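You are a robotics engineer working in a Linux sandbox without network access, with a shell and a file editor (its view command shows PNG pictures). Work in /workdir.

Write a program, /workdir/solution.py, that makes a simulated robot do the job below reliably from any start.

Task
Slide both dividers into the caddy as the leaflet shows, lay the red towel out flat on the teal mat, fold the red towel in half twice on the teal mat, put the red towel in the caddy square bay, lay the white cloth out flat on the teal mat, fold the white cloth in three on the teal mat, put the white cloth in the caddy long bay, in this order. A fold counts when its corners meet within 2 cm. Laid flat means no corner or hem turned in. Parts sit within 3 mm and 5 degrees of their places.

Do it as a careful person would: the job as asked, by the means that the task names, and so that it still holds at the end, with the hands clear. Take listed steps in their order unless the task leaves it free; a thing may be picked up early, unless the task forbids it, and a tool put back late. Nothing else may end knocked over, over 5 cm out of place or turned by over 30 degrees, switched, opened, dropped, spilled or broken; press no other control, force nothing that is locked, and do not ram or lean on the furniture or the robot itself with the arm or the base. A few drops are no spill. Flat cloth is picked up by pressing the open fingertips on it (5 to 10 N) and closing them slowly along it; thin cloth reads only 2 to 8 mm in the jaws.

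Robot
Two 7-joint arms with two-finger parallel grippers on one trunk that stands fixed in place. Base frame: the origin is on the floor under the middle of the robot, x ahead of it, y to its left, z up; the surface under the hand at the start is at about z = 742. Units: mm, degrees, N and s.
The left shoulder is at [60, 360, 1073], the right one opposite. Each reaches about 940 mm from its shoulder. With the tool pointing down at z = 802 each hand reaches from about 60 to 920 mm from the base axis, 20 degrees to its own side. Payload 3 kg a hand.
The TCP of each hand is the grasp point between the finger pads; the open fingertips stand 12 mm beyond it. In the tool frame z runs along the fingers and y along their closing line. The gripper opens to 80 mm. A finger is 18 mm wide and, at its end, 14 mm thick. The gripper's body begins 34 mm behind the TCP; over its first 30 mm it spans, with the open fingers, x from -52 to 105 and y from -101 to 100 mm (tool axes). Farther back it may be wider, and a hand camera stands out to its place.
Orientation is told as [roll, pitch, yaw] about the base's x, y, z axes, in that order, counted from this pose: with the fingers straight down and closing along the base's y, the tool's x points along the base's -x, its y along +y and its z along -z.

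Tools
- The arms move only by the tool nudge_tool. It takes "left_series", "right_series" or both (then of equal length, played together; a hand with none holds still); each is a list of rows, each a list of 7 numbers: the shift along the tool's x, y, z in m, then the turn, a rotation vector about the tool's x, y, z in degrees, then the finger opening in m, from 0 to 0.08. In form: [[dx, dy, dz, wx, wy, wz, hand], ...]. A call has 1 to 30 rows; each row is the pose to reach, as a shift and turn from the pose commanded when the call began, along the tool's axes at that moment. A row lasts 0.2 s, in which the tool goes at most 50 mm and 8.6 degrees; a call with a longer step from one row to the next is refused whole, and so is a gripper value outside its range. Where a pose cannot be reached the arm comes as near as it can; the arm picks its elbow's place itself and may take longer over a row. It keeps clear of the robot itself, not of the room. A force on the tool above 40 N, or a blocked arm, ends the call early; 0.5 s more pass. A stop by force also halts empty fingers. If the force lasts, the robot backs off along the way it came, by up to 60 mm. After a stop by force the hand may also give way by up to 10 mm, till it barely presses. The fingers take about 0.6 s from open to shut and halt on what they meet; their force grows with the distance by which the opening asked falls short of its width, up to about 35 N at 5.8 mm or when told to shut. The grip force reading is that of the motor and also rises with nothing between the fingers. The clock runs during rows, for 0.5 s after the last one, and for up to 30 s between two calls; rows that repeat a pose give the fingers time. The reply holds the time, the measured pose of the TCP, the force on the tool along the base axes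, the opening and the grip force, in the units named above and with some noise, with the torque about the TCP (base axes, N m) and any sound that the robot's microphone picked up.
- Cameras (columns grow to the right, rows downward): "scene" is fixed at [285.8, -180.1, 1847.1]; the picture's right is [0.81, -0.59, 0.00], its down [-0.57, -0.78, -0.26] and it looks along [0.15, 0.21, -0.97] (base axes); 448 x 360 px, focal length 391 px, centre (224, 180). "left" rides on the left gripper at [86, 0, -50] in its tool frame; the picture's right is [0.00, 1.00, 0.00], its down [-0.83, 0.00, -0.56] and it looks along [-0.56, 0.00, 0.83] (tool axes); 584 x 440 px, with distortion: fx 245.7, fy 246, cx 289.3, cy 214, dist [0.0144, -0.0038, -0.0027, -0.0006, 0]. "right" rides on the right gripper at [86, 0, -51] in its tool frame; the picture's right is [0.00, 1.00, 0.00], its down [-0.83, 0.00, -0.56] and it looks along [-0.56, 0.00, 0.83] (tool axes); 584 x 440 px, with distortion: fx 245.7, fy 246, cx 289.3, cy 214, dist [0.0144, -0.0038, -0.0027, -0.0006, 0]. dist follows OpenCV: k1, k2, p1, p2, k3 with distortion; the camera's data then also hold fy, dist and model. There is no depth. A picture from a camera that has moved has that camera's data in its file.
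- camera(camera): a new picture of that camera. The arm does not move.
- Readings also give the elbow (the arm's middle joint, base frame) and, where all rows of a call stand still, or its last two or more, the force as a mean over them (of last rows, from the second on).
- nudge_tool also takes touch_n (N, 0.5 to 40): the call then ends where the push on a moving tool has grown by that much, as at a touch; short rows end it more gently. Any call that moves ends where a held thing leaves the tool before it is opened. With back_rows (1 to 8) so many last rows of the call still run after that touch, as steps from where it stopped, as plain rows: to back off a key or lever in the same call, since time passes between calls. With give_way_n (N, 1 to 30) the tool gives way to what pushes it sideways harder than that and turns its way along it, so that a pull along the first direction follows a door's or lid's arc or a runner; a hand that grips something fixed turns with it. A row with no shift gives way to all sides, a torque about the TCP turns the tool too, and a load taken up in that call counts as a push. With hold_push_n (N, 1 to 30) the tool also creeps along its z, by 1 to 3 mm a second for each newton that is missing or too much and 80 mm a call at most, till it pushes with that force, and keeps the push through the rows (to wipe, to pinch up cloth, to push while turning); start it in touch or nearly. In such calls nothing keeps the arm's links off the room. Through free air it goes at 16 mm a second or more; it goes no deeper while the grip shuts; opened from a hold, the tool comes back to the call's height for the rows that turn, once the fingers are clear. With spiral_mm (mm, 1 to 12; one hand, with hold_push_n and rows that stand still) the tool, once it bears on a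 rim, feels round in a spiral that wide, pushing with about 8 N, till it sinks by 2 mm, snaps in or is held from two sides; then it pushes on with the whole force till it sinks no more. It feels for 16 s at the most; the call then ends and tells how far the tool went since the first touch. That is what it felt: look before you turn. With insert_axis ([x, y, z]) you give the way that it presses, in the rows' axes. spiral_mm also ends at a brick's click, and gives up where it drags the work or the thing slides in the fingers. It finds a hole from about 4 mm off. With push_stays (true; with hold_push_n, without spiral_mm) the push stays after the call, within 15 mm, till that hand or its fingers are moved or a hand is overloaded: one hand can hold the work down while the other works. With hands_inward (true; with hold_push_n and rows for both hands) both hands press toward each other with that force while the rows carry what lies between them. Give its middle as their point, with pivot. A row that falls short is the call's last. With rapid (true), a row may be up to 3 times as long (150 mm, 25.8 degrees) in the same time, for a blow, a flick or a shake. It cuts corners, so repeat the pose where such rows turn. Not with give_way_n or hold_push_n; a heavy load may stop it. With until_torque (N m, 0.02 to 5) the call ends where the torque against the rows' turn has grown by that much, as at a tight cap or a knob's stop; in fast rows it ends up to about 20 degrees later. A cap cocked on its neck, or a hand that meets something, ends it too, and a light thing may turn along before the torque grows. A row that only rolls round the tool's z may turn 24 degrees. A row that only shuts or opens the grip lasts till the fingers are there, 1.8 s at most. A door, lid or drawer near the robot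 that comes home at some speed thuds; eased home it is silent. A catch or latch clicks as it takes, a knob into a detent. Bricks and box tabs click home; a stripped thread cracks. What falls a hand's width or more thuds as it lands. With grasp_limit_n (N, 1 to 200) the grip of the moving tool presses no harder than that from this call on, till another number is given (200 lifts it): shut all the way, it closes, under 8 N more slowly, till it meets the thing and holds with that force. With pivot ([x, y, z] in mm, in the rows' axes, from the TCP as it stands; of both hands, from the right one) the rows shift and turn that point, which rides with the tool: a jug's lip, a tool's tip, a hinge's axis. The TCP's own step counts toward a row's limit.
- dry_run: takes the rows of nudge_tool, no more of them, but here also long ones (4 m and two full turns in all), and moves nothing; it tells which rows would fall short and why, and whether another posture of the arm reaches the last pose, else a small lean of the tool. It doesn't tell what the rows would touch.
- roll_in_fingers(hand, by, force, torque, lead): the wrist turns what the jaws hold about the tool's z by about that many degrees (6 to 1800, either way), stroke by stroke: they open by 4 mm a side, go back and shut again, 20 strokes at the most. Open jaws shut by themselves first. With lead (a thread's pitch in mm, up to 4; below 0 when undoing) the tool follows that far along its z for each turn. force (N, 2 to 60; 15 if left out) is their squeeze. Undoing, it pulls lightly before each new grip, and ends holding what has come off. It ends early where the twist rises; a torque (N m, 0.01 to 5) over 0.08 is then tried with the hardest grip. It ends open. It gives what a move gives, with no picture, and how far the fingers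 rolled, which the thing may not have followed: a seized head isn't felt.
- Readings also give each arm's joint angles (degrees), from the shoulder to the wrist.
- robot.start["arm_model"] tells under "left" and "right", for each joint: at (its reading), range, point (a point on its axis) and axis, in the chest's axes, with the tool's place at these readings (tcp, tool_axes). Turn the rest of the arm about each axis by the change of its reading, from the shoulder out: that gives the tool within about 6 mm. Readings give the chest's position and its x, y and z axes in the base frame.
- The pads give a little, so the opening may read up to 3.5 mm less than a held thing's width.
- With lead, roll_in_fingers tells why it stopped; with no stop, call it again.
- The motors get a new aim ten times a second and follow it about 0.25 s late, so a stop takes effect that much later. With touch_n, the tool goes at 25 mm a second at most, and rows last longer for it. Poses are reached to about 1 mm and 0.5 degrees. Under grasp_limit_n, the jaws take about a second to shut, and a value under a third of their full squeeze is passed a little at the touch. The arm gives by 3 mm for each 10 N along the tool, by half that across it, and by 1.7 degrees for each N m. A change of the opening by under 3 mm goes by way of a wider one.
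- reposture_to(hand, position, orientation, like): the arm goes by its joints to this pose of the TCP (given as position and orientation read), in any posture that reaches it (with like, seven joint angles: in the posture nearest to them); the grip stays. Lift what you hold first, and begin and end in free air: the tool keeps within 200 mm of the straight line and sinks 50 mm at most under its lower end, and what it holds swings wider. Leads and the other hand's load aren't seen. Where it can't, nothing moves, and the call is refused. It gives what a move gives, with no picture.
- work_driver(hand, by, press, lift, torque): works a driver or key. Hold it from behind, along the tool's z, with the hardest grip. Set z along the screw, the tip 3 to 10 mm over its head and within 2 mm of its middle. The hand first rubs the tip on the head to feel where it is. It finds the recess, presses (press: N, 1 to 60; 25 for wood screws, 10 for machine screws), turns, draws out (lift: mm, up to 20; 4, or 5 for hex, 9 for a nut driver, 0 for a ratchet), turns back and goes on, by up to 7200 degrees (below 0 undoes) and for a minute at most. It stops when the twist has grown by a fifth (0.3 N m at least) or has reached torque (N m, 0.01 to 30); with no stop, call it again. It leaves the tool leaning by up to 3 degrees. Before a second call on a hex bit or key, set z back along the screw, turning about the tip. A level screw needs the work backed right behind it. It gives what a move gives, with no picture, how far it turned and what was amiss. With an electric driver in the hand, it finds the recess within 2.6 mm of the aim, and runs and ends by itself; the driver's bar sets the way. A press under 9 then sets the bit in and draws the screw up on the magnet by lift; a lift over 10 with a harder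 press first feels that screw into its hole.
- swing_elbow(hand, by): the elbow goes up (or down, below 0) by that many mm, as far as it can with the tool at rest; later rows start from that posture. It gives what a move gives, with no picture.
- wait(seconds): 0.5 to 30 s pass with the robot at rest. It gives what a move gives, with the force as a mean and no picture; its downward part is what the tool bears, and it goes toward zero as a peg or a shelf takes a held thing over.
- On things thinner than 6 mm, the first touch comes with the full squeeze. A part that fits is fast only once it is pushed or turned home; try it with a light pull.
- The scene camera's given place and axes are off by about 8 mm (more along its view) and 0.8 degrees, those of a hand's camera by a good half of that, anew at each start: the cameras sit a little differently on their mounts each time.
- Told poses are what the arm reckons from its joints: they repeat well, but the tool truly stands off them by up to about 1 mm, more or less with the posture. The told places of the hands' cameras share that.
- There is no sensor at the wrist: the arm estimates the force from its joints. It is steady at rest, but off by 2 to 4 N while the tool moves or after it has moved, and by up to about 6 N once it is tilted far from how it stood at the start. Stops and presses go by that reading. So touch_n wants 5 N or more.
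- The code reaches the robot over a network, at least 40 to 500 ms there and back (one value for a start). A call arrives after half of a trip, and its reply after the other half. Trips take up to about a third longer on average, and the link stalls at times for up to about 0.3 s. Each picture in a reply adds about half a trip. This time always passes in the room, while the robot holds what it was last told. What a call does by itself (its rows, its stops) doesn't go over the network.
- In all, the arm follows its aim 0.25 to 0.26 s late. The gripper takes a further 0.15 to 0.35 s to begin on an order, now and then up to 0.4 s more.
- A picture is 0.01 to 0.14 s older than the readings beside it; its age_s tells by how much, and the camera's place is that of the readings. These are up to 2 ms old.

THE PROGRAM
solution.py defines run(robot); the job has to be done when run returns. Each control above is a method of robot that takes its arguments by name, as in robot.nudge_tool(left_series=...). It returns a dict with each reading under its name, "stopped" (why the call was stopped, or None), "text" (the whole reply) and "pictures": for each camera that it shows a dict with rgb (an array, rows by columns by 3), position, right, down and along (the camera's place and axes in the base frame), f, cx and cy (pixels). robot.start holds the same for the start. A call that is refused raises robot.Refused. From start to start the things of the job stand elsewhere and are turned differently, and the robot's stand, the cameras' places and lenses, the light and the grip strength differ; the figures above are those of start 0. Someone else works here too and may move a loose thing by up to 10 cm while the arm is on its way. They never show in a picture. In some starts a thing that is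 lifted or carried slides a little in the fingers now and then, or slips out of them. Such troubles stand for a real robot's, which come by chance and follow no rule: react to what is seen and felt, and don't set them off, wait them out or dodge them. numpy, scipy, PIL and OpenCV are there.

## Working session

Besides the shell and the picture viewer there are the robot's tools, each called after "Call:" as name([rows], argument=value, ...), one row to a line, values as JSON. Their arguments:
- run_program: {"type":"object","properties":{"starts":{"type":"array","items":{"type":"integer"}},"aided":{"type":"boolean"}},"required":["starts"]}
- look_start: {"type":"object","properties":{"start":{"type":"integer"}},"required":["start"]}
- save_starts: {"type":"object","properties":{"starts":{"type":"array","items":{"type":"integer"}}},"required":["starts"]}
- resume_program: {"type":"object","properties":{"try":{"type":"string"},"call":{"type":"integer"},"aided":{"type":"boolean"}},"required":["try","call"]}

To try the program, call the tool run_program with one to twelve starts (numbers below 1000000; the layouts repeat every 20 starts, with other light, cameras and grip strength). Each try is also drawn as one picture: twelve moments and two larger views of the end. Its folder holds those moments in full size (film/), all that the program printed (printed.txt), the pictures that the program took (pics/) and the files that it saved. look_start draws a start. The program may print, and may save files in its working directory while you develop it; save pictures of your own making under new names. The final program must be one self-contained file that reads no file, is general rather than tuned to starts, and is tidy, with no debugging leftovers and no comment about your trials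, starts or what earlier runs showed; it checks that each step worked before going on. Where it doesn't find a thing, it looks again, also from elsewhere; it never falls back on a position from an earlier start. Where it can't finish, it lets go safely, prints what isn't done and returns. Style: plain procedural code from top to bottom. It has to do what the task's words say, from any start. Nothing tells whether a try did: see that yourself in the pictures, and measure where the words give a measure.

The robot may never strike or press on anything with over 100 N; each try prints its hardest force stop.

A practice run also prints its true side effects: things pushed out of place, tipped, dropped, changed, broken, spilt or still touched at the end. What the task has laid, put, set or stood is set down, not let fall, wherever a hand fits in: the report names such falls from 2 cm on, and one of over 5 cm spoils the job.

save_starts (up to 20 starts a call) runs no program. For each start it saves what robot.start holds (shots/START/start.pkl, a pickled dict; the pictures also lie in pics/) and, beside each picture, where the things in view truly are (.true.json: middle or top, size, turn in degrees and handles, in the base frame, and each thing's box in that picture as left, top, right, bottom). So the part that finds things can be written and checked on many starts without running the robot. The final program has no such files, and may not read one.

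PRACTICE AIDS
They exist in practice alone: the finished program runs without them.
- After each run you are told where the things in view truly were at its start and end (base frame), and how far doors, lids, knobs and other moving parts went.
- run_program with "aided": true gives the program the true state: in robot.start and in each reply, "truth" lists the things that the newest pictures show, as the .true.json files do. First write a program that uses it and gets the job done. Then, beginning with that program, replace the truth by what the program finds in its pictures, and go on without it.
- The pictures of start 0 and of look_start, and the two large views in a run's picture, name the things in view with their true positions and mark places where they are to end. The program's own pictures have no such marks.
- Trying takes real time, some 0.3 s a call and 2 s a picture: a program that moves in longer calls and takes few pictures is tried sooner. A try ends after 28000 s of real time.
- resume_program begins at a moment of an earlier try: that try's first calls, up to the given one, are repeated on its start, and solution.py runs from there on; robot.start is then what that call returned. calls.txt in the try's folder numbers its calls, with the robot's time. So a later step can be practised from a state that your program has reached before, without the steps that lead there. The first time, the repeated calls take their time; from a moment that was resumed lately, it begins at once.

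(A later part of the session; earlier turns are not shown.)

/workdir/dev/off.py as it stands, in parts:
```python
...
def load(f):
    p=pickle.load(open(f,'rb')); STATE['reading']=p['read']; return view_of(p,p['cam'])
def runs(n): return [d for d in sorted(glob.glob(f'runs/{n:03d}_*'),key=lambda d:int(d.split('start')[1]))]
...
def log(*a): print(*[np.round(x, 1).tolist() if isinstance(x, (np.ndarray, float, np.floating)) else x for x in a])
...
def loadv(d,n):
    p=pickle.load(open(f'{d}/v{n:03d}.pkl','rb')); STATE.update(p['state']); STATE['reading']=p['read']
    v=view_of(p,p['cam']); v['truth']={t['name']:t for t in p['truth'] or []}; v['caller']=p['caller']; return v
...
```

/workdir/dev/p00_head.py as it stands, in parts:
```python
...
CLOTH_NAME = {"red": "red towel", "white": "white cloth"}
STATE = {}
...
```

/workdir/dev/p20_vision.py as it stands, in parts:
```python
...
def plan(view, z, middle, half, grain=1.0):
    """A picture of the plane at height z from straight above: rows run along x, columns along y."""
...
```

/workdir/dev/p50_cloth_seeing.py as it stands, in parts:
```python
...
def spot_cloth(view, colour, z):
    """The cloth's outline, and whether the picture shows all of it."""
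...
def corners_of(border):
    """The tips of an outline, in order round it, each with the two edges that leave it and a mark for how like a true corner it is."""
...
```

```bash
cd /workdir; python3 - <<'E'
import pickle,glob
for s in (0,1,4,7,9,10):
    print('==',s)
    for f in sorted(glob.glob(f'runs/015_start{s}/hang*.pkl')+glob.glob(f'runs/015_start{s}/laid*.pkl')+glob.glob(f'runs/015_start{s}/v*.pkl'),key=lambda f:pickle.load(open(f,'rb'))['read']['time']):
        r=pickle.load(open(f,'rb'))['read']
        if s in (0,9) or 'hang' in f: print(f.split('/')[-1][:-4],r['time'],r['left_position'],r['left_orientation'][2],'elb',r['left_elbow'],[int(a) for a in r['left_joint angles']],'R',r['right_elbow'])
E
ls runs/015_start9/film
```

```text
== 0
v001 60.2 [539.7, -16.7, 1011.5] -75.2 elb [236.1, 235.0, 1317.8] [29, 27, 15, 88, -19, 87, -25] R [-66.0, -397.1, 1372.0]
v002 66.4 [540.1, 96.0, 1011.7] 75.1 elb [150.9, 321.9, 1384.0] [20, 3, 2, 125, 30, 51, 78] R [-66.0, -397.1, 1372.0]
v003 70.8 [473.7, 40.1, 916.4] -0.1 elb [165.2, 286.9, 1374.1] [28, 8, 9, 134, -5, 35, 42] R [-66.0, -397.1, 1372.0]
v004 73.9 [600.0, 39.8, 911.5] -0.3 elb [324.0, 255.0, 1233.9] [19, 45, 9, 72, 9, 93, 25] R [-66.0, -397.1, 1372.0]
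v005 77.8 [512.3, 310.0, 1021.2] 0.3 elb [151.9, 351.9, 1386.1] [4, 1, 0, 121, 2, 81, 4] R [-66.0, -397.1, 1372.0]
hang118 118.4 [683.7, 168.2, 1002.1] -89.9 elb [290.8, 396.8, 1300.9] [-26, 36, 56, 94, -38, 72, -49] R [264.0, -239.0, 1296.9]
laid123 123.7 [438.7, 165.6, 757.9] -89.9 elb [289.8, 397.2, 1301.8] [-23, 33, 43, 140, -65, 33, -12] R [220.8, -210.1, 1314.2]
v006 135.8 [582.6, 57.7, 1020.6] 0.1 elb [292.0, 341.0, 1302.1] [-10, 34, 48, 87, -11, 88, 38] R [-26.1, -416.0, 1383.0]
v007 170.3 [552.3, 48.0, 1019.9] -0.3 elb [195.0, 197.0, 1321.8] [-113, -29, 133, 93, 28, 90, 13] R [-66.0, -405.0, 1370.9]
hang198 198.2 [355.4, 168.9, 1002.5] -89.8 elb [76.0, 490.0, 1371.9] [-105, 33, 141, 154, -29, 62, -31] R [65.0, -353.0, 1399.0]
v008 226.9 [551.6, 47.7, 1019.8] -0.2 elb [190.0, 183.0, 1315.1] [-108, -31, 127, 93, 31, 92, 11] R [-23.9, -407.9, 1384.9]
v009 229.6 [413.4, 49.2, 1020.6] 0.2 elb [125.9, 297.1, 1387.0] [-83, -2, 118, 122, 16, 76, 28] R [-23.9, -407.9, 1384.9]
v010 271.3 [536.2, -58.0, 1019.7] 0.0 elb [196.9, 151.0, 1283.1] [-109, -39, 132, 80, 37, 95, 20] R [-16.9, -380.0, 1390.0]
== 1
hang80 80.1 [355.6, 149.1, 1002.0] -89.9 elb [101.1, 498.0, 1365.9] [-97, 34, 135, 153, -32, 62, -28] R [51.0, -333.9, 1398.1]
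hang166 166.7 [684.1, 171.8, 1002.0] -89.9 elb [304.1, 425.0, 1279.9] [-32, 43, 66, 94, -47, 76, -45] R [281.8, -274.1, 1297.1]
== 4
hang161 161.1 [356.9, 122.0, 1003.1] -90.0 elb [-68.9, 268.0, 1359.1] [-11, -36, 50, 152, 32, 57, -76] R [254.9, -505.0, 1291.2]
== 7
hang168 168.6 [358.1, 135.4, 1035.5] -90.6 elb [94.0, 509.0, 1361.9] [-98, 37, 138, 150, -29, 63, -29] R [49.1, -362.9, 1398.9]
hang290 290.7 [684.7, 159.0, 1040.8] -90.2 elb [233.9, 267.0, 1333.1] [-143, -23, 160, 92, 0, 68, -72] R [305.0, -314.2, 1283.0]
== 9
v001 54.4 [540.0, -15.8, 1011.2] -74.9 elb [235.0, 234.2, 1317.7] [30, 27, 14, 88, -18, 86, -25] R [-60.0, -378.0, 1376.2]
v002 60.0 [540.8, 96.3, 1011.2] 74.8 elb [152.1, 322.1, 1384.0] [21, 3, 1, 125, 30, 51, 78] R [-60.0, -378.0, 1376.2]
v003 63.8 [472.6, 39.7, 916.7] 0.0 elb [164.0, 287.1, 1374.0] [29, 8, 8, 134, -5, 35, 42] R [-60.0, -378.0, 1376.2]
v004 66.3 [600.6, 39.8, 911.4] -0.2 elb [323.1, 252.9, 1234.0] [19, 46, 8, 72, 9, 94, 25] R [-60.0, -378.0, 1376.2]
v005 69.6 [512.5, 310.1, 1020.4] 0.2 elb [152.1, 351.0, 1385.9] [5, 1, 0, 121, 2, 80, 4] R [-59.0, -378.1, 1376.0]
hang105 105.4 [684.1, 173.7, 1003.3] -90.0 elb [287.9, 398.1, 1304.1] [-26, 35, 56, 95, -38, 71, -50] R [269.0, -253.9, 1300.8]
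laid110 110.2 [438.9, 171.9, 758.9] -90.0 elb [287.0, 398.0, 1305.0] [-23, 33, 43, 141, -64, 33, -14] R [233.0, -222.9, 1314.0]
v006 125.8 [583.0, 58.5, 1020.5] -0.1 elb [289.1, 340.0, 1305.0] [-10, 33, 47, 88, -10, 87, 37] R [-17.9, -401.9, 1387.1]
v007 168.9 [560.8, 48.0, 1019.4] 0.4 elb [289.8, 357.0, 1305.1] [-16, 35, 56, 92, -14, 86, 43] R [-54.9, -369.9, 1378.1]
v008 171.2 [412.9, 53.2, 1021.0] -0.1 elb [145.1, 329.1, 1387.1] [-43, 4, 80, 123, 10, 75, 33] R [-54.9, -369.9, 1378.1]
hang193 193.6 [356.1, 174.2, 1003.5] -90.1 elb [-75.9, 279.9, 1358.9] [-9, -37, 44, 155, 21, 59, -74] R [52.2, -347.1, 1399.0]
laid198 198.4 [603.2, 175.2, 763.5] -90.1 elb [331.0, 390.0, 1252.9] [-16, 44, 36, 114, -52, 42, -34] R [299.2, -229.0, 1252.9]
v009 214.8 [583.5, 56.4, 1020.3] 0.1 elb [282.0, 323.1, 1309.9] [-3, 31, 38, 87, -5, 87, 35] R [-15.0, -379.1, 1390.0]
hang237 237.7 [356.2, 151.0, 1003.2] -90.2 elb [-68.0, 279.9, 1362.0] [-8, -35, 46, 153, 23, 58, -72] R [56.0, -339.0, 1398.9]
laid242 242.5 [602.1, 149.0, 762.0] -89.8 elb [334.3, 376.1, 1250.0] [-13, 44, 35, 113, -49, 40, -34] R [303.0, -234.0, 1252.0]
v010 259.5 [582.8, 58.4, 1021.1] -0.2 elb [279.0, 321.1, 1312.1] [-2, 30, 36, 88, -4, 87, 34] R [-15.0, -368.8, 1391.0]
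== 10
hang108 108.3 [358.2, 157.8, 1032.7] -90.0 elb [95.2, 508.2, 1362.1] [-97, 37, 138, 149, -32, 69, -28] R [54.1, -352.0, 1398.9]
hang173 173.8 [356.5, 157.5, 1003.3] -89.9 elb [-74.2, 272.1, 1358.0] [-10, -37, 47, 153, 23, 59, -73] R [59.8, -338.9, 1398.8]
hang233 233.2 [683.9, 173.2, 1004.4] -90.3 elb [280.0, 381.0, 1314.1] [-21, 31, 49, 95, -33, 69, -52] R [277.9, -273.1, 1300.0]
00_0s.png
01_17s.png
02_36s.png
03_49s.png
04_66s.png
05_98s.png
06_117s.png
07_140s.png
08_169s.png
09_189s.png
10_226s.png
11_260s.png
```

View /workdir/runs/015_start9/film.png

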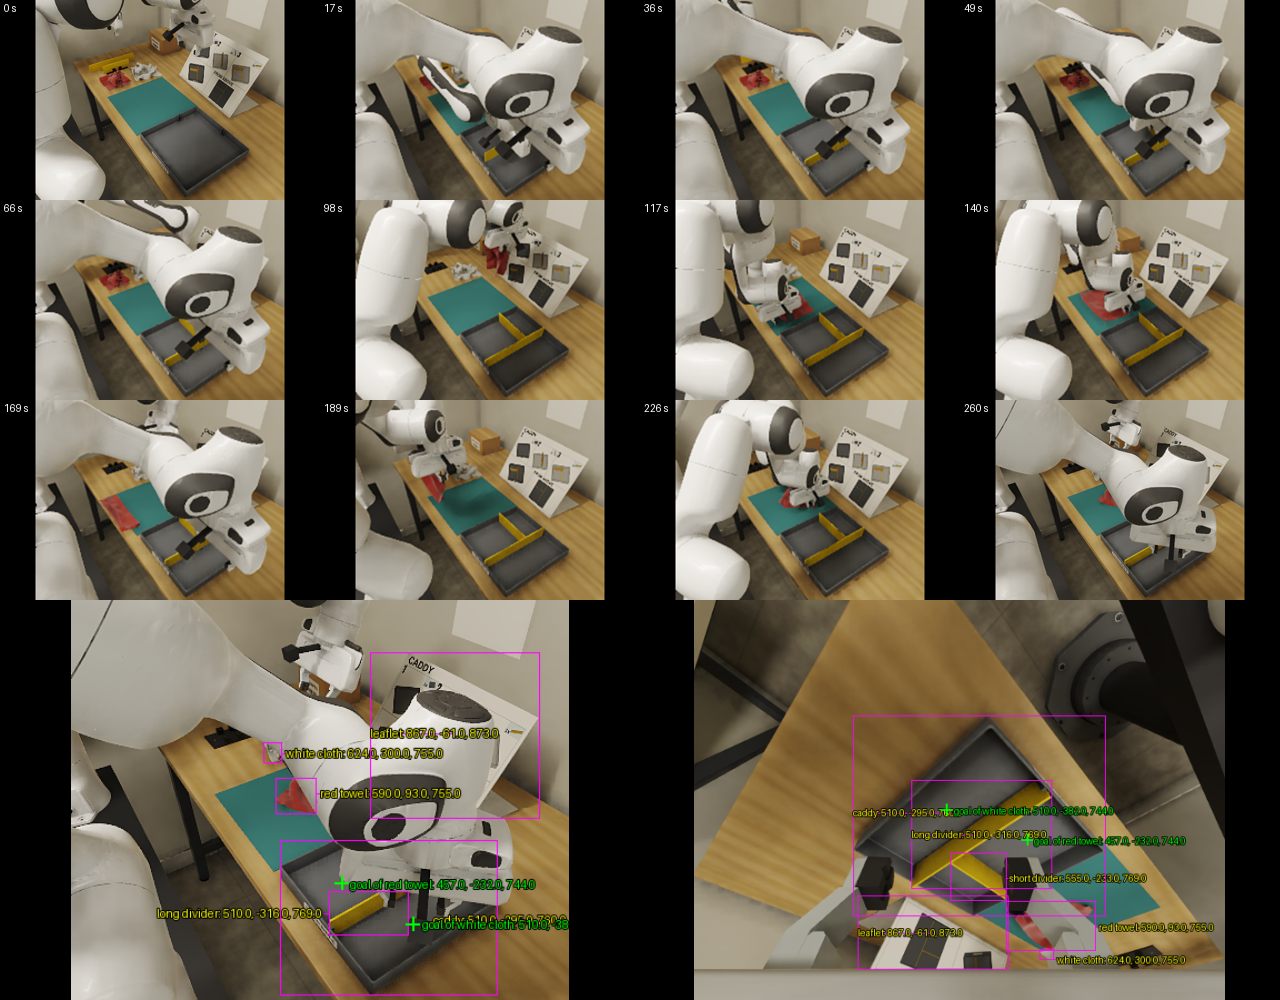

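```bash
cd /workdir; S=190 C=5 python3 dev/sheet.py 15 2 5 8 11; for s in 2 5 8 11; do echo == $s; grep -E "LAY|DRAW|TAUT|raised|gap |HANG white|TROUBLE|JOLT" runs/015_start$s/log.txt | grep -v CLOTH | cut -c1-130; done
```

```text
== 2
[89|174] LAY [615.0, 361.5] [581.6, 243.3] -14.7 [1.0, -0.3] 3.7
[110|245] raised 2.9 4.0
[119|297] gap 225.4
[120|304] HANG white cloth [[684, 200, 964], [689, -41, 943], [689, -53, 864], [665, 192, 925]] open 16.0 top 1017.0
[136|360] LAY [478.5, 165.8] [516.9, 8.0] 12.3 [-1.0, -0.2] 6.8
[148|397] JOLT l: [478.3, 166.2, 756.4] [-0.3, 3.4, -77.8] F[-2.0, -0.9, 3.7] w2.2 g24.3 r: [517.6, 9.2, 757.1] [-0.1, -4.7, 102.3
[150|410] JOLT l: [478.4, 165.9, 756.3] [0.4, 3.2, -77.8] F[-2.4, -0.1, 6.6] w2.2 g23.8 r: [518.1, 8.4, 756.5] [0.2, -4.5, 102.3] 
[155|433] raised 2.2 1.8
[160|454] gap 166.7
[161|460] HANG white cloth [[358, 183, 802], [351, -51, 792], [368, -88, 974], [355, 141, 969]] open 13.0 top 1003.0
[176|501] LAY [438.0, 37.5] [599.1, -5.6] 74.8 [0.3, 1.0] 3.4
[198|568] raised 2.2 3.2
[204|597] gap 185.9
[205|604] HANG white cloth [[680, 182, 860], [686, 137, 905], [680, -91, 929], [672, -21, 865]] open 13.0 top 1005.0
[221|655] LAY [526.5, 161.3] [531.6, 11.0] 1.7 [-1.0, -0.0] 3.5
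[236|706] raised 2.2 1.4
[242|727] gap 176.7
[243|730] TROUBLE the cloth slipped out of the fingers
== 5
[90|159] LAY [622.4, 363.3] [582.6, 244.1] -13.9 [1.0, -0.2] 4.6
[111|225] raised 3.8 3.0
[119|268] gap 230.8
[120|275] HANG white cloth [[680, 196, 962], [674, -50, 936], [685, -36, 868], [680, 201, 936]] open 15.0 top 1024.0
[146|369] LAY [419.9, 146.7] [449.6, -61.5] 7.0 [1.0, 0.1] 4.4
[165|441] raised 5.2 2.2
[171|466] gap 217.1
[172|474] HANG white cloth [[688, 194, 885], [686, -47, 908], [693, -47, 904], [689, 200, 936]] open 12.0 top 1011.0
[197|562] LAY [493.1, 183.2] [480.4, -37.1] -3.0 [-1.0, 0.1] 1.6
[216|626] raised 2.0 2.0
[221|646] gap 231.4
[222|652] HANG white cloth [[367, 189, 987], [401, 21, 830], [367, -68, 982], [355, 188, 1000]] open 21.0 top 1005.0
[242|709] LAY [550.7, 144.0] [493.3, 3.1] -18.9 [0.9, -0.3] 5.1
[260|769] raised 2.0 2.0
[267|800] gap 221.9
[268|806] HANG white cloth [[640, 104, 853], [687, -56, 967], [684, -1, 868], [719, 208, 972]] open 21.0 top 1013.0
== 8
[91|155] LAY [620.5, 364.2] [580.7, 243.0] -14.8 [1.0, -0.3] 3.7
[117|257] raised 2.4 2.7
[125|302] gap 230.1
[129|326] HANG white cloth [[681, 196, 962], [681, -57, 928], [677, -33, 878], [686, 210, 950]] open 16.0 top 1030.0
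[144|383] LAY [425.3, 167.4] [439.9, 61.8] 8.1 [1.0, 0.1] 7.1
[167|474] raised 2.5 4.3
[174|507] gap 107.9
[178|532] HANG white cloth [[684, 138, 991], [672, -53, 854], [720, -31, 878], [686, 65, 884]] open 18.0 top 1015.0
== 11
[92|170] DRAW [683.5, 250.2] 3.9
[111|297] raised 6.9
[126|382] LAY [567.4, 349.0] [494.1, 228.7] -30.5 [0.9, -0.5] 7.0
[144|483] raised 3.0 0.0
[148|505] TROUBLE the fingers did not catch the cloth
[156|517] DRAW [717.3, 202.6] 1.5
[176|584] raised 3.3
[185|621] LAY [552.5, 76.9] [593.1, -61.4] 19.9 [0.9, 0.3] 4.0
[202|677] raised 3.0 2.0
[207|706] gap 154.3
[211|731] HANG white cloth [[691, 198, 902], [669, 146, 930], [665, -53, 956], [689, -9, 875]] open 18.0 top 1016.0
```

View /workdir/v/a.png

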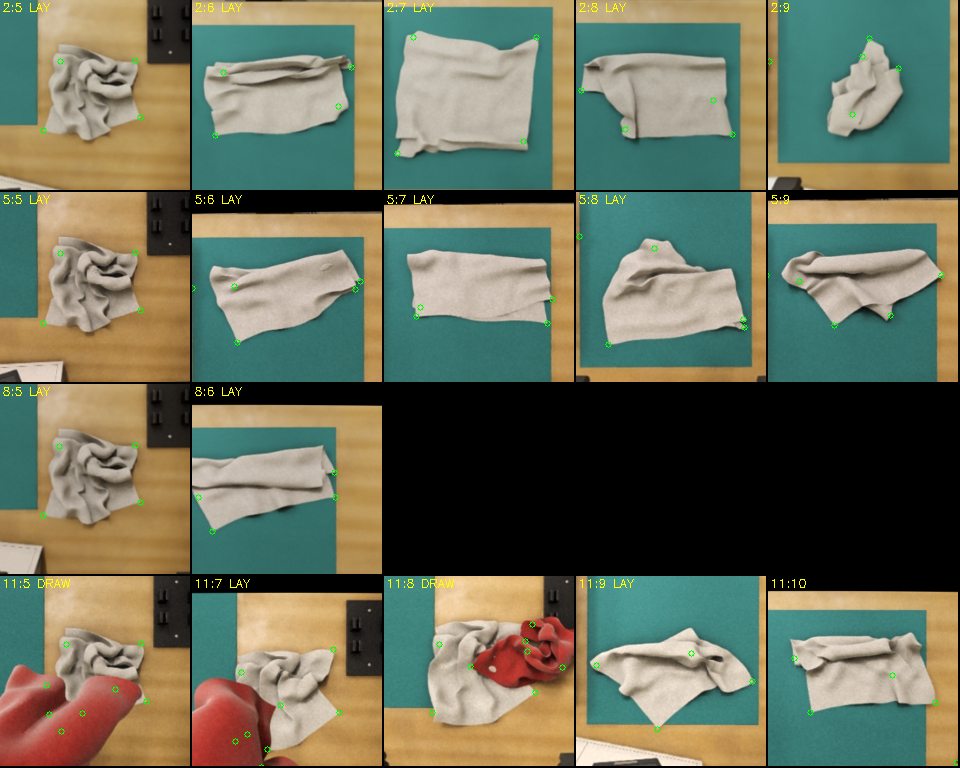

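```bash
cd /workdir/dev; grep -n -A24 "^def stroke" old_p60_a.txt; grep -n -A22 "^def pull\|^def best_pull" old_p60_a.txt | head -70; cat e12.py | head -40
```

```text
52:def stroke(lines):
53-    """Press the shut fingertips on the cloth and slide it along; lines maps a hand to its start and end."""
54-    poses = {}
55-    for hand, (start, end) in lines.items():
56-        way = unit(end - start)
57-        # The leading edge of the fingertips is raised, so that they ride up onto the mat.
58-        poses[hand] = Rotation.from_rotvec(-TUNE["tilt"] * at(across(way), 0), degrees=True).as_matrix() @ turned(easy_yaw(hand, way))
59-    touch_down({hand: (lines[hand][0], pose) for hand, pose in poses.items()}, 0.0)
60-    count = int(np.clip(max(np.linalg.norm(end - start) for start, end in lines.values()) / 8, 5, 22))
61-    press_through({hand: [(start + (end - start) * share, 0.0) for share in [*np.linspace(0, 1, count + 1), 1]]
62-                   for hand, (start, end) in lines.items()}, TUNE["rub"])
63-    show("stroked", list(lines))  #D
64-    move({hand: (position(hand) + 60 * UP,) for hand in lines}, step=20.0)
65-
66-
67-def carry(goals, step=24.0, rest=0):
68-    """Move with cloth in the fingers."""
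69-    paths = route(goals, step, rest)
70-    for _ in range(3):
71-        why = play(paths)
72-        if not all(holding(hand) for hand in goals):
73-            raise Trouble("the cloth slipped out of the fingers")
74-        if not why:
75-            return
76-        show("carry stopped")  #D
183:def best_pull(border, corners):
184-    """The true corner that most needs drawing to its place on the mat, with its shift, or None."""
185-    middle, options = border.mean(axis=0), []
186-    for corner in corners:
187-        outward = unit(unit(corner["tip"] - middle) - corner["inward"])
188-        diagonal = towards(mat_heading() + 45 + 90 * round((heading(outward) - mat_heading() - 45) / 90))
189-        shift = on_mat(-10, 5) + diagonal * CLOTH_SIDE / math.sqrt(2) - corner["tip"]
190-        if unit(shift) @ outward > 0.25 and np.linalg.norm(shift) > 10:
191-            options.append((np.linalg.norm(shift) * (0.4 + unit(shift) @ outward) / (1 + 0.3 * corner["flaw"]), corner, shift))
192-    return max(options, key=lambda option: option[0])[1:] if options else None
193-
194-
195:def pull(corner, shift):
196-    start = corner["tip"] + 16 * corner["inward"]
197-    end = start + unit(shift) * min(np.linalg.norm(shift) + 4, TUNE["far"])
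198-    hands = [hand for hand in HANDS if max(stretch_to(hand, start), stretch_to(hand, end)) < REACH - 25] or [nearer_hand(start)]
199-    hand = (max if TUNE["farhand"] else min)(hands, key=lambda hand: stretch_to(hand, (start + end) / 2))
200-    log("DRAW", hand, corner["tip"], corner["flaw"], shift)  #D
201-    stand_aside(other(hand))
202-    stroke({hand: (start, end)})
203-    return (end - start) / 3
204-
205-
206-def flatten(colour, near):
207-    for _ in range(TUNE["rounds"]):
208-        border = see_cloth(colour, near)
209-        near = border.mean(axis=0)
210-        dcloth(colour, border)  #D
211-        if lies_flat(border) and np.linalg.norm(near - on_mat(0, 0)) < 30:
212-            return border
213-        corners = corners_of(border)
214-        true = [corner for corner in corners if corner["flaw"] < 1.8]
215-        doubt, hem = best_hem(border, corners)
216-        needed = best_pull(border, true)
217-        try:
def run(robot):
    dbegin(robot); v=variant(robot); quickstate(); park('right')
    col=('red','white')[v%2]; rng=np.random.default_rng(v)
    A=lambda *p:np.array(p,float)
    if col=='white':
        stroke({'left':(A(696,224),A(660,58))}); b=see_cloth(col,A(620,220)); c=min(corners_of(b),key=lambda c:c['tip'][1]); s=c['tip']+16*c['inward']
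        stroke({'left':(s,A(610,-85))}); near=A(570,100)
    else:
        TUNE.update(wide=(30,36,44)[v//2%3]); w=TUNE['wide']
        try:
            pinch({'left':((A(399,256)+A(1,1)*(w-30)/2,A(494,244)+A(-1,1)*(w-30)/2)[v//6],(-45,45)[v//6])},w)
            e=(A(420,-90),A(580,-90))[v//6]
            carry({'left':[(over_mat(position('left')[:2]+[0,-30],30),),(over_mat(e,30),),(over_mat(e,6),)]}); release(['left'])
        except Trouble as t: log('TROUBLE',t)
        near=A(480,100)
    b=see_cloth(col,near); dcloth(col,b)
    pts=[p for p in rng.uniform([360,-100],[690,300],(3000,2)) if cv2.pointPolygonTest(b.astype(np.float32),tuple(p),True)>32 and abs(p[1]-200)>30 and stretch_to('right',p)<780]
    for h,part in (('left',pts[:11]),('right',pts[:11])):
        stand_aside(other(h)); go({h:(over_mat(part[0],80),turned(-45*SIDE[h]),0.0)}); r2=np.random.default_rng(v)
        for p in part:
            yaw=-45*SIDE[h]+r2.choice([-45,0,45]); w=r2.choice([0.0,40.0]); push=int(r2.choice([3,6,9])); t=int(r2.choice([0,0,1,2]))
            pose=turned(yaw)@Rotation.from_euler('xy',[10*(t==1 and w==0),10*(t==2)],degrees=True).as_matrix()
            move({h:[(position(h)+[0,0,18],),(over_mat(p,24),pose,w),(over_mat(p,8),)]},rest=1,step=30.0)
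            q=position(h); why=play({h:[(q+[dx,0,0],pose,w) for dx in (0,0,0,0,0,0,2,3,0,0)]},hold_push_n=push)
            log('S',col[0],h[0],int(p[0]),int(p[1]),int(yaw),int(w),push,t if (t!=1 or w==0) else 0,position(h)[2],force(h)[2],re.search(r'row (\d+)',why)[1] if why else 0)
        move({h:(position(h)+[0,0,60],)})
```

```bash
cd /workdir; cat > /tmp/a.py <<'E'
exec(open('/workdir/dev/off.py').read())
# dataset of silhouette corners with truth labels
import pickle
data=[]
for n in (9,10,12,13,14,15):
  for d in runs(n):
    for f in sorted(glob.glob(d+'/v*.pkl')):
        k=int(f[-7:-4])
        try: v=loadv(d,k)
        except Exception as e: continue
        if 'see_cloth' not in v['caller'] or 'caddy' not in STATE: continue
        for col in ('red','white'):
            t=v['truth'].get(CLOTH_NAME[col])
            if not t: continue
            if np.linalg.norm(np.array(t['centre'][:2])-v['place'][:2])>130 or t['top_z']>830: continue
            r=spot_cloth(v,col,744)
            if not r or not r[1]: continue
            if np.linalg.norm(r[0].mean(axis=0)-t['centre'][:2])>70: continue
            data.append((d,k,col,t['lies_open']))
pickle.dump(data,open('/tmp/looks.pkl','wb')); print(len(data), sum(c=='red' for _,_,c,_ in data))
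E
time python3 /tmp/a.py
```

```text
468 252
real	0m36.731s
user	0m34.956s
sys	0m4.548s
```

```bash
cd /workdir; cat > /tmp/b.py <<'E'
exec(open('/workdir/dev/off.py').read())
import pickle
rows=[]
for d,k,col,op in pickle.load(open('/tmp/looks.pkl','rb')):
    v=loadv(d,k); t=v['truth'][CLOTH_NAME[col]]; b,_=spot_cloth(v,col,744); oc=np.array(t['own_corners'])
    ch=plan(v,744,b.mean(axis=0).round(),200,1.0)
    shade=np.log(cv2.GaussianBlur(ch['rgb'].sum(axis=2),(0,0),1.0)+20)
    grad=ndimage.gaussian_gradient_magnitude(shade,1.2)
    m=np.zeros(shade.shape,np.uint8); cv2.fillPoly(m,[np.int32((b-ch['origin']).round())[:,::-1]],1)
    dep=ndimage.distance_transform_edt(m); out=ndimage.distance_transform_edt(1-m)
    xs,ys=np.meshgrid(*[np.arange(401)+o for o in ch['origin']],indexing='ij')
    med=np.median(shade[dep>4])
    for c in corners_of(b):
        r=np.hypot(xs-c['tip'][0],ys-c['tip'][1]); f={}
        dist=np.linalg.norm(oc[:,:2]-c['tip'],axis=1); 
        f['flaw']=c['flaw']; f['ang']=abs(c['angle']-88)
        for R in (22,35,55):
            z=(r<R)&(dep>4.5)
            if z.sum()<10: z=(r<R+10)&(dep>2)
            if z.sum()<3: z=(r<R+10)&(dep>0)
            f[f'sd{R}']=np.log(shade[z].std()+0.004); f[f'g{R}']=np.log(np.percentile(grad[z],95)+0.001)
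        def mean(z): return shade[z].mean() if z.any() else med
        a=(r<35)
        f['rim']=mean(a&(dep>2)&(dep<4.5))-mean(a&(dep>6)&(dep<12))
        f['shadow']=mean(a&(out>3)&(out<6))-mean(a&(out>10)&(out<16))
        f['level']=mean((r<22)&(dep>3))-med
        for L in (30,55):
            w=0
            for way in (1,-1):
                p=b[(c['index']+way*np.arange(4,L))%len(b)]; w+=np.linalg.svd(p-p.mean(axis=0))[1][1]/len(p)**.5
            f[f'wav{L}']=np.log(w+0.1)
        f['blunt']=np.linalg.norm(c['tip']-b[c['index']]); 
        rows.append((d,k,col,c['tip'],dist.min(),oc[dist.argmin(),2],np.sort(dist)[1],f))
pickle.dump(rows,open('/tmp/corners.pkl','wb')); print(len(rows))
E
python3 /tmp/b.py; cat > /tmp/c.py <<'E'
import pickle,numpy as np
from scipy.optimize import minimize
R=pickle.load(open('/tmp/corners.pkl','rb'))
seen=set(); Q=[]
for r in R:
    key=(r[2],int(r[3][0]/6),int(r[3][1]/6))
    if r[3][1]>205 and key in seen: continue
    seen.add(key); Q.append(r)
R=[r for r in Q if r[4]<8 or r[4]>14]
names=list(R[0][7]); X=np.array([[r[7][n] for n in names] for r in R]); y=np.array([r[4]<8 for r in R]); col=np.array([r[2]=='red' for r in R])
print(len(y),y.mean())
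def auc(s,y): o=np.argsort(np.argsort(s)); return (o[y].mean()-(y.sum()-1)/2)/(~y).sum()
def fit(X,y):
    mu,sd=X.mean(0),X.std(0); Z=np.c_[(X-mu)/sd,np.ones(len(X))]
    w=minimize(lambda w:np.logaddexp(0,-(2*y-1)*(Z@w)).sum()+0.5*w@w,np.zeros(Z.shape[1])).x
    return w,Z@w,np.logaddexp(0,-(2*y-1)*(Z@w)).mean(),np.r_[w[:-1]/sd,w[-1]-(w[:-1]*mu/sd).sum()]
for nm,m in (('red',col),('white',~col),('all',col|~col)):
    m=m&(X[:,0]<3.5)
    print(nm,m.sum(),y[m].mean().round(2),{n:round(auc(-X[m,i],y[m]),2) for i,n in enumerate(names)})
    S=[]
    for _ in range(5):
        i=min((i for i in range(len(names)) if i not in S),key=lambda i:fit(X[m][:,S+[i]],y[m])[2]); S.append(i)
        w,s,l,raw=fit(X[m][:,S],y[m]); print('  +',names[i],round(l,3),round(auc(s,y[m]),3),raw.round(2))
E
python3 /tmp/c.py | sed 's/np.float64//g'
```

```text
3044
1647 0.3970856102003643
red 550 0.52 {'flaw': (0.78), 'ang': (0.74), 'sd22': (0.83), 'g22': (0.81), 'sd35': (0.77), 'g35': (0.73), 'sd55': (0.69), 'g55': (0.64), 'rim': (0.62), 'shadow': (0.31), 'level': (0.41), 'wav30': (0.75), 'wav55': (0.66), 'blunt': (0.44)}
  + sd22 0.517 0.835 [-1.53 -4.57]
  + ang 0.49 0.852 [-1.32 -0.05 -3.19]
  + g55 0.474 0.859 [-1.78 -0.05  0.66 -2.54]
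  + sd55 0.457 0.867 [-1.66 -0.05  1.97 -1.63 -1.82]
  + wav55 0.446 0.873 [-1.69 -0.04  2.18 -1.51 -0.66 -0.55]
white 668 0.43 {'flaw': (0.74), 'ang': (0.77), 'sd22': (0.83), 'g22': (0.73), 'sd35': (0.81), 'g35': (0.75), 'sd55': (0.69), 'g55': (0.66), 'rim': (0.42), 'shadow': (0.4), 'level': (0.34), 'wav30': (0.69), 'wav55': (0.67), 'blunt': (0.43)}
  + sd22 0.507 0.834 [-2.04 -7.41]
  + ang 0.445 0.877 [-1.88 -0.08 -5.73]
  + shadow 0.433 0.885 [-2.09 -0.09 -2.31 -6.55]
  + g55 0.43 0.887 [-2.29 -0.09 -2.23  0.31 -6.14]
  + sd35 0.423 0.889 [-1.74 -0.08 -2.18  0.7  -0.93 -5.84]
all 1218 0.47 {'flaw': (0.76), 'ang': (0.75), 'sd22': (0.82), 'g22': (0.77), 'sd35': (0.78), 'g35': (0.73), 'sd55': (0.68), 'g55': (0.64), 'rim': (0.46), 'shadow': (0.37), 'level': (0.37), 'wav30': (0.72), 'wav55': (0.66), 'blunt': (0.43)}
  + sd22 0.54 0.816 [-1.55 -5.23]
  + ang 0.492 0.852 [-1.35 -0.07 -3.59]
  + g55 0.483 0.858 [-1.71 -0.07  0.52 -3.04]
  + wav55 0.476 0.861 [-1.69 -0.06  0.72 -0.5  -2.03]
  + sd35 0.471 0.862 [-1.26 -0.06  1.06 -0.45 -0.78 -1.75]
```

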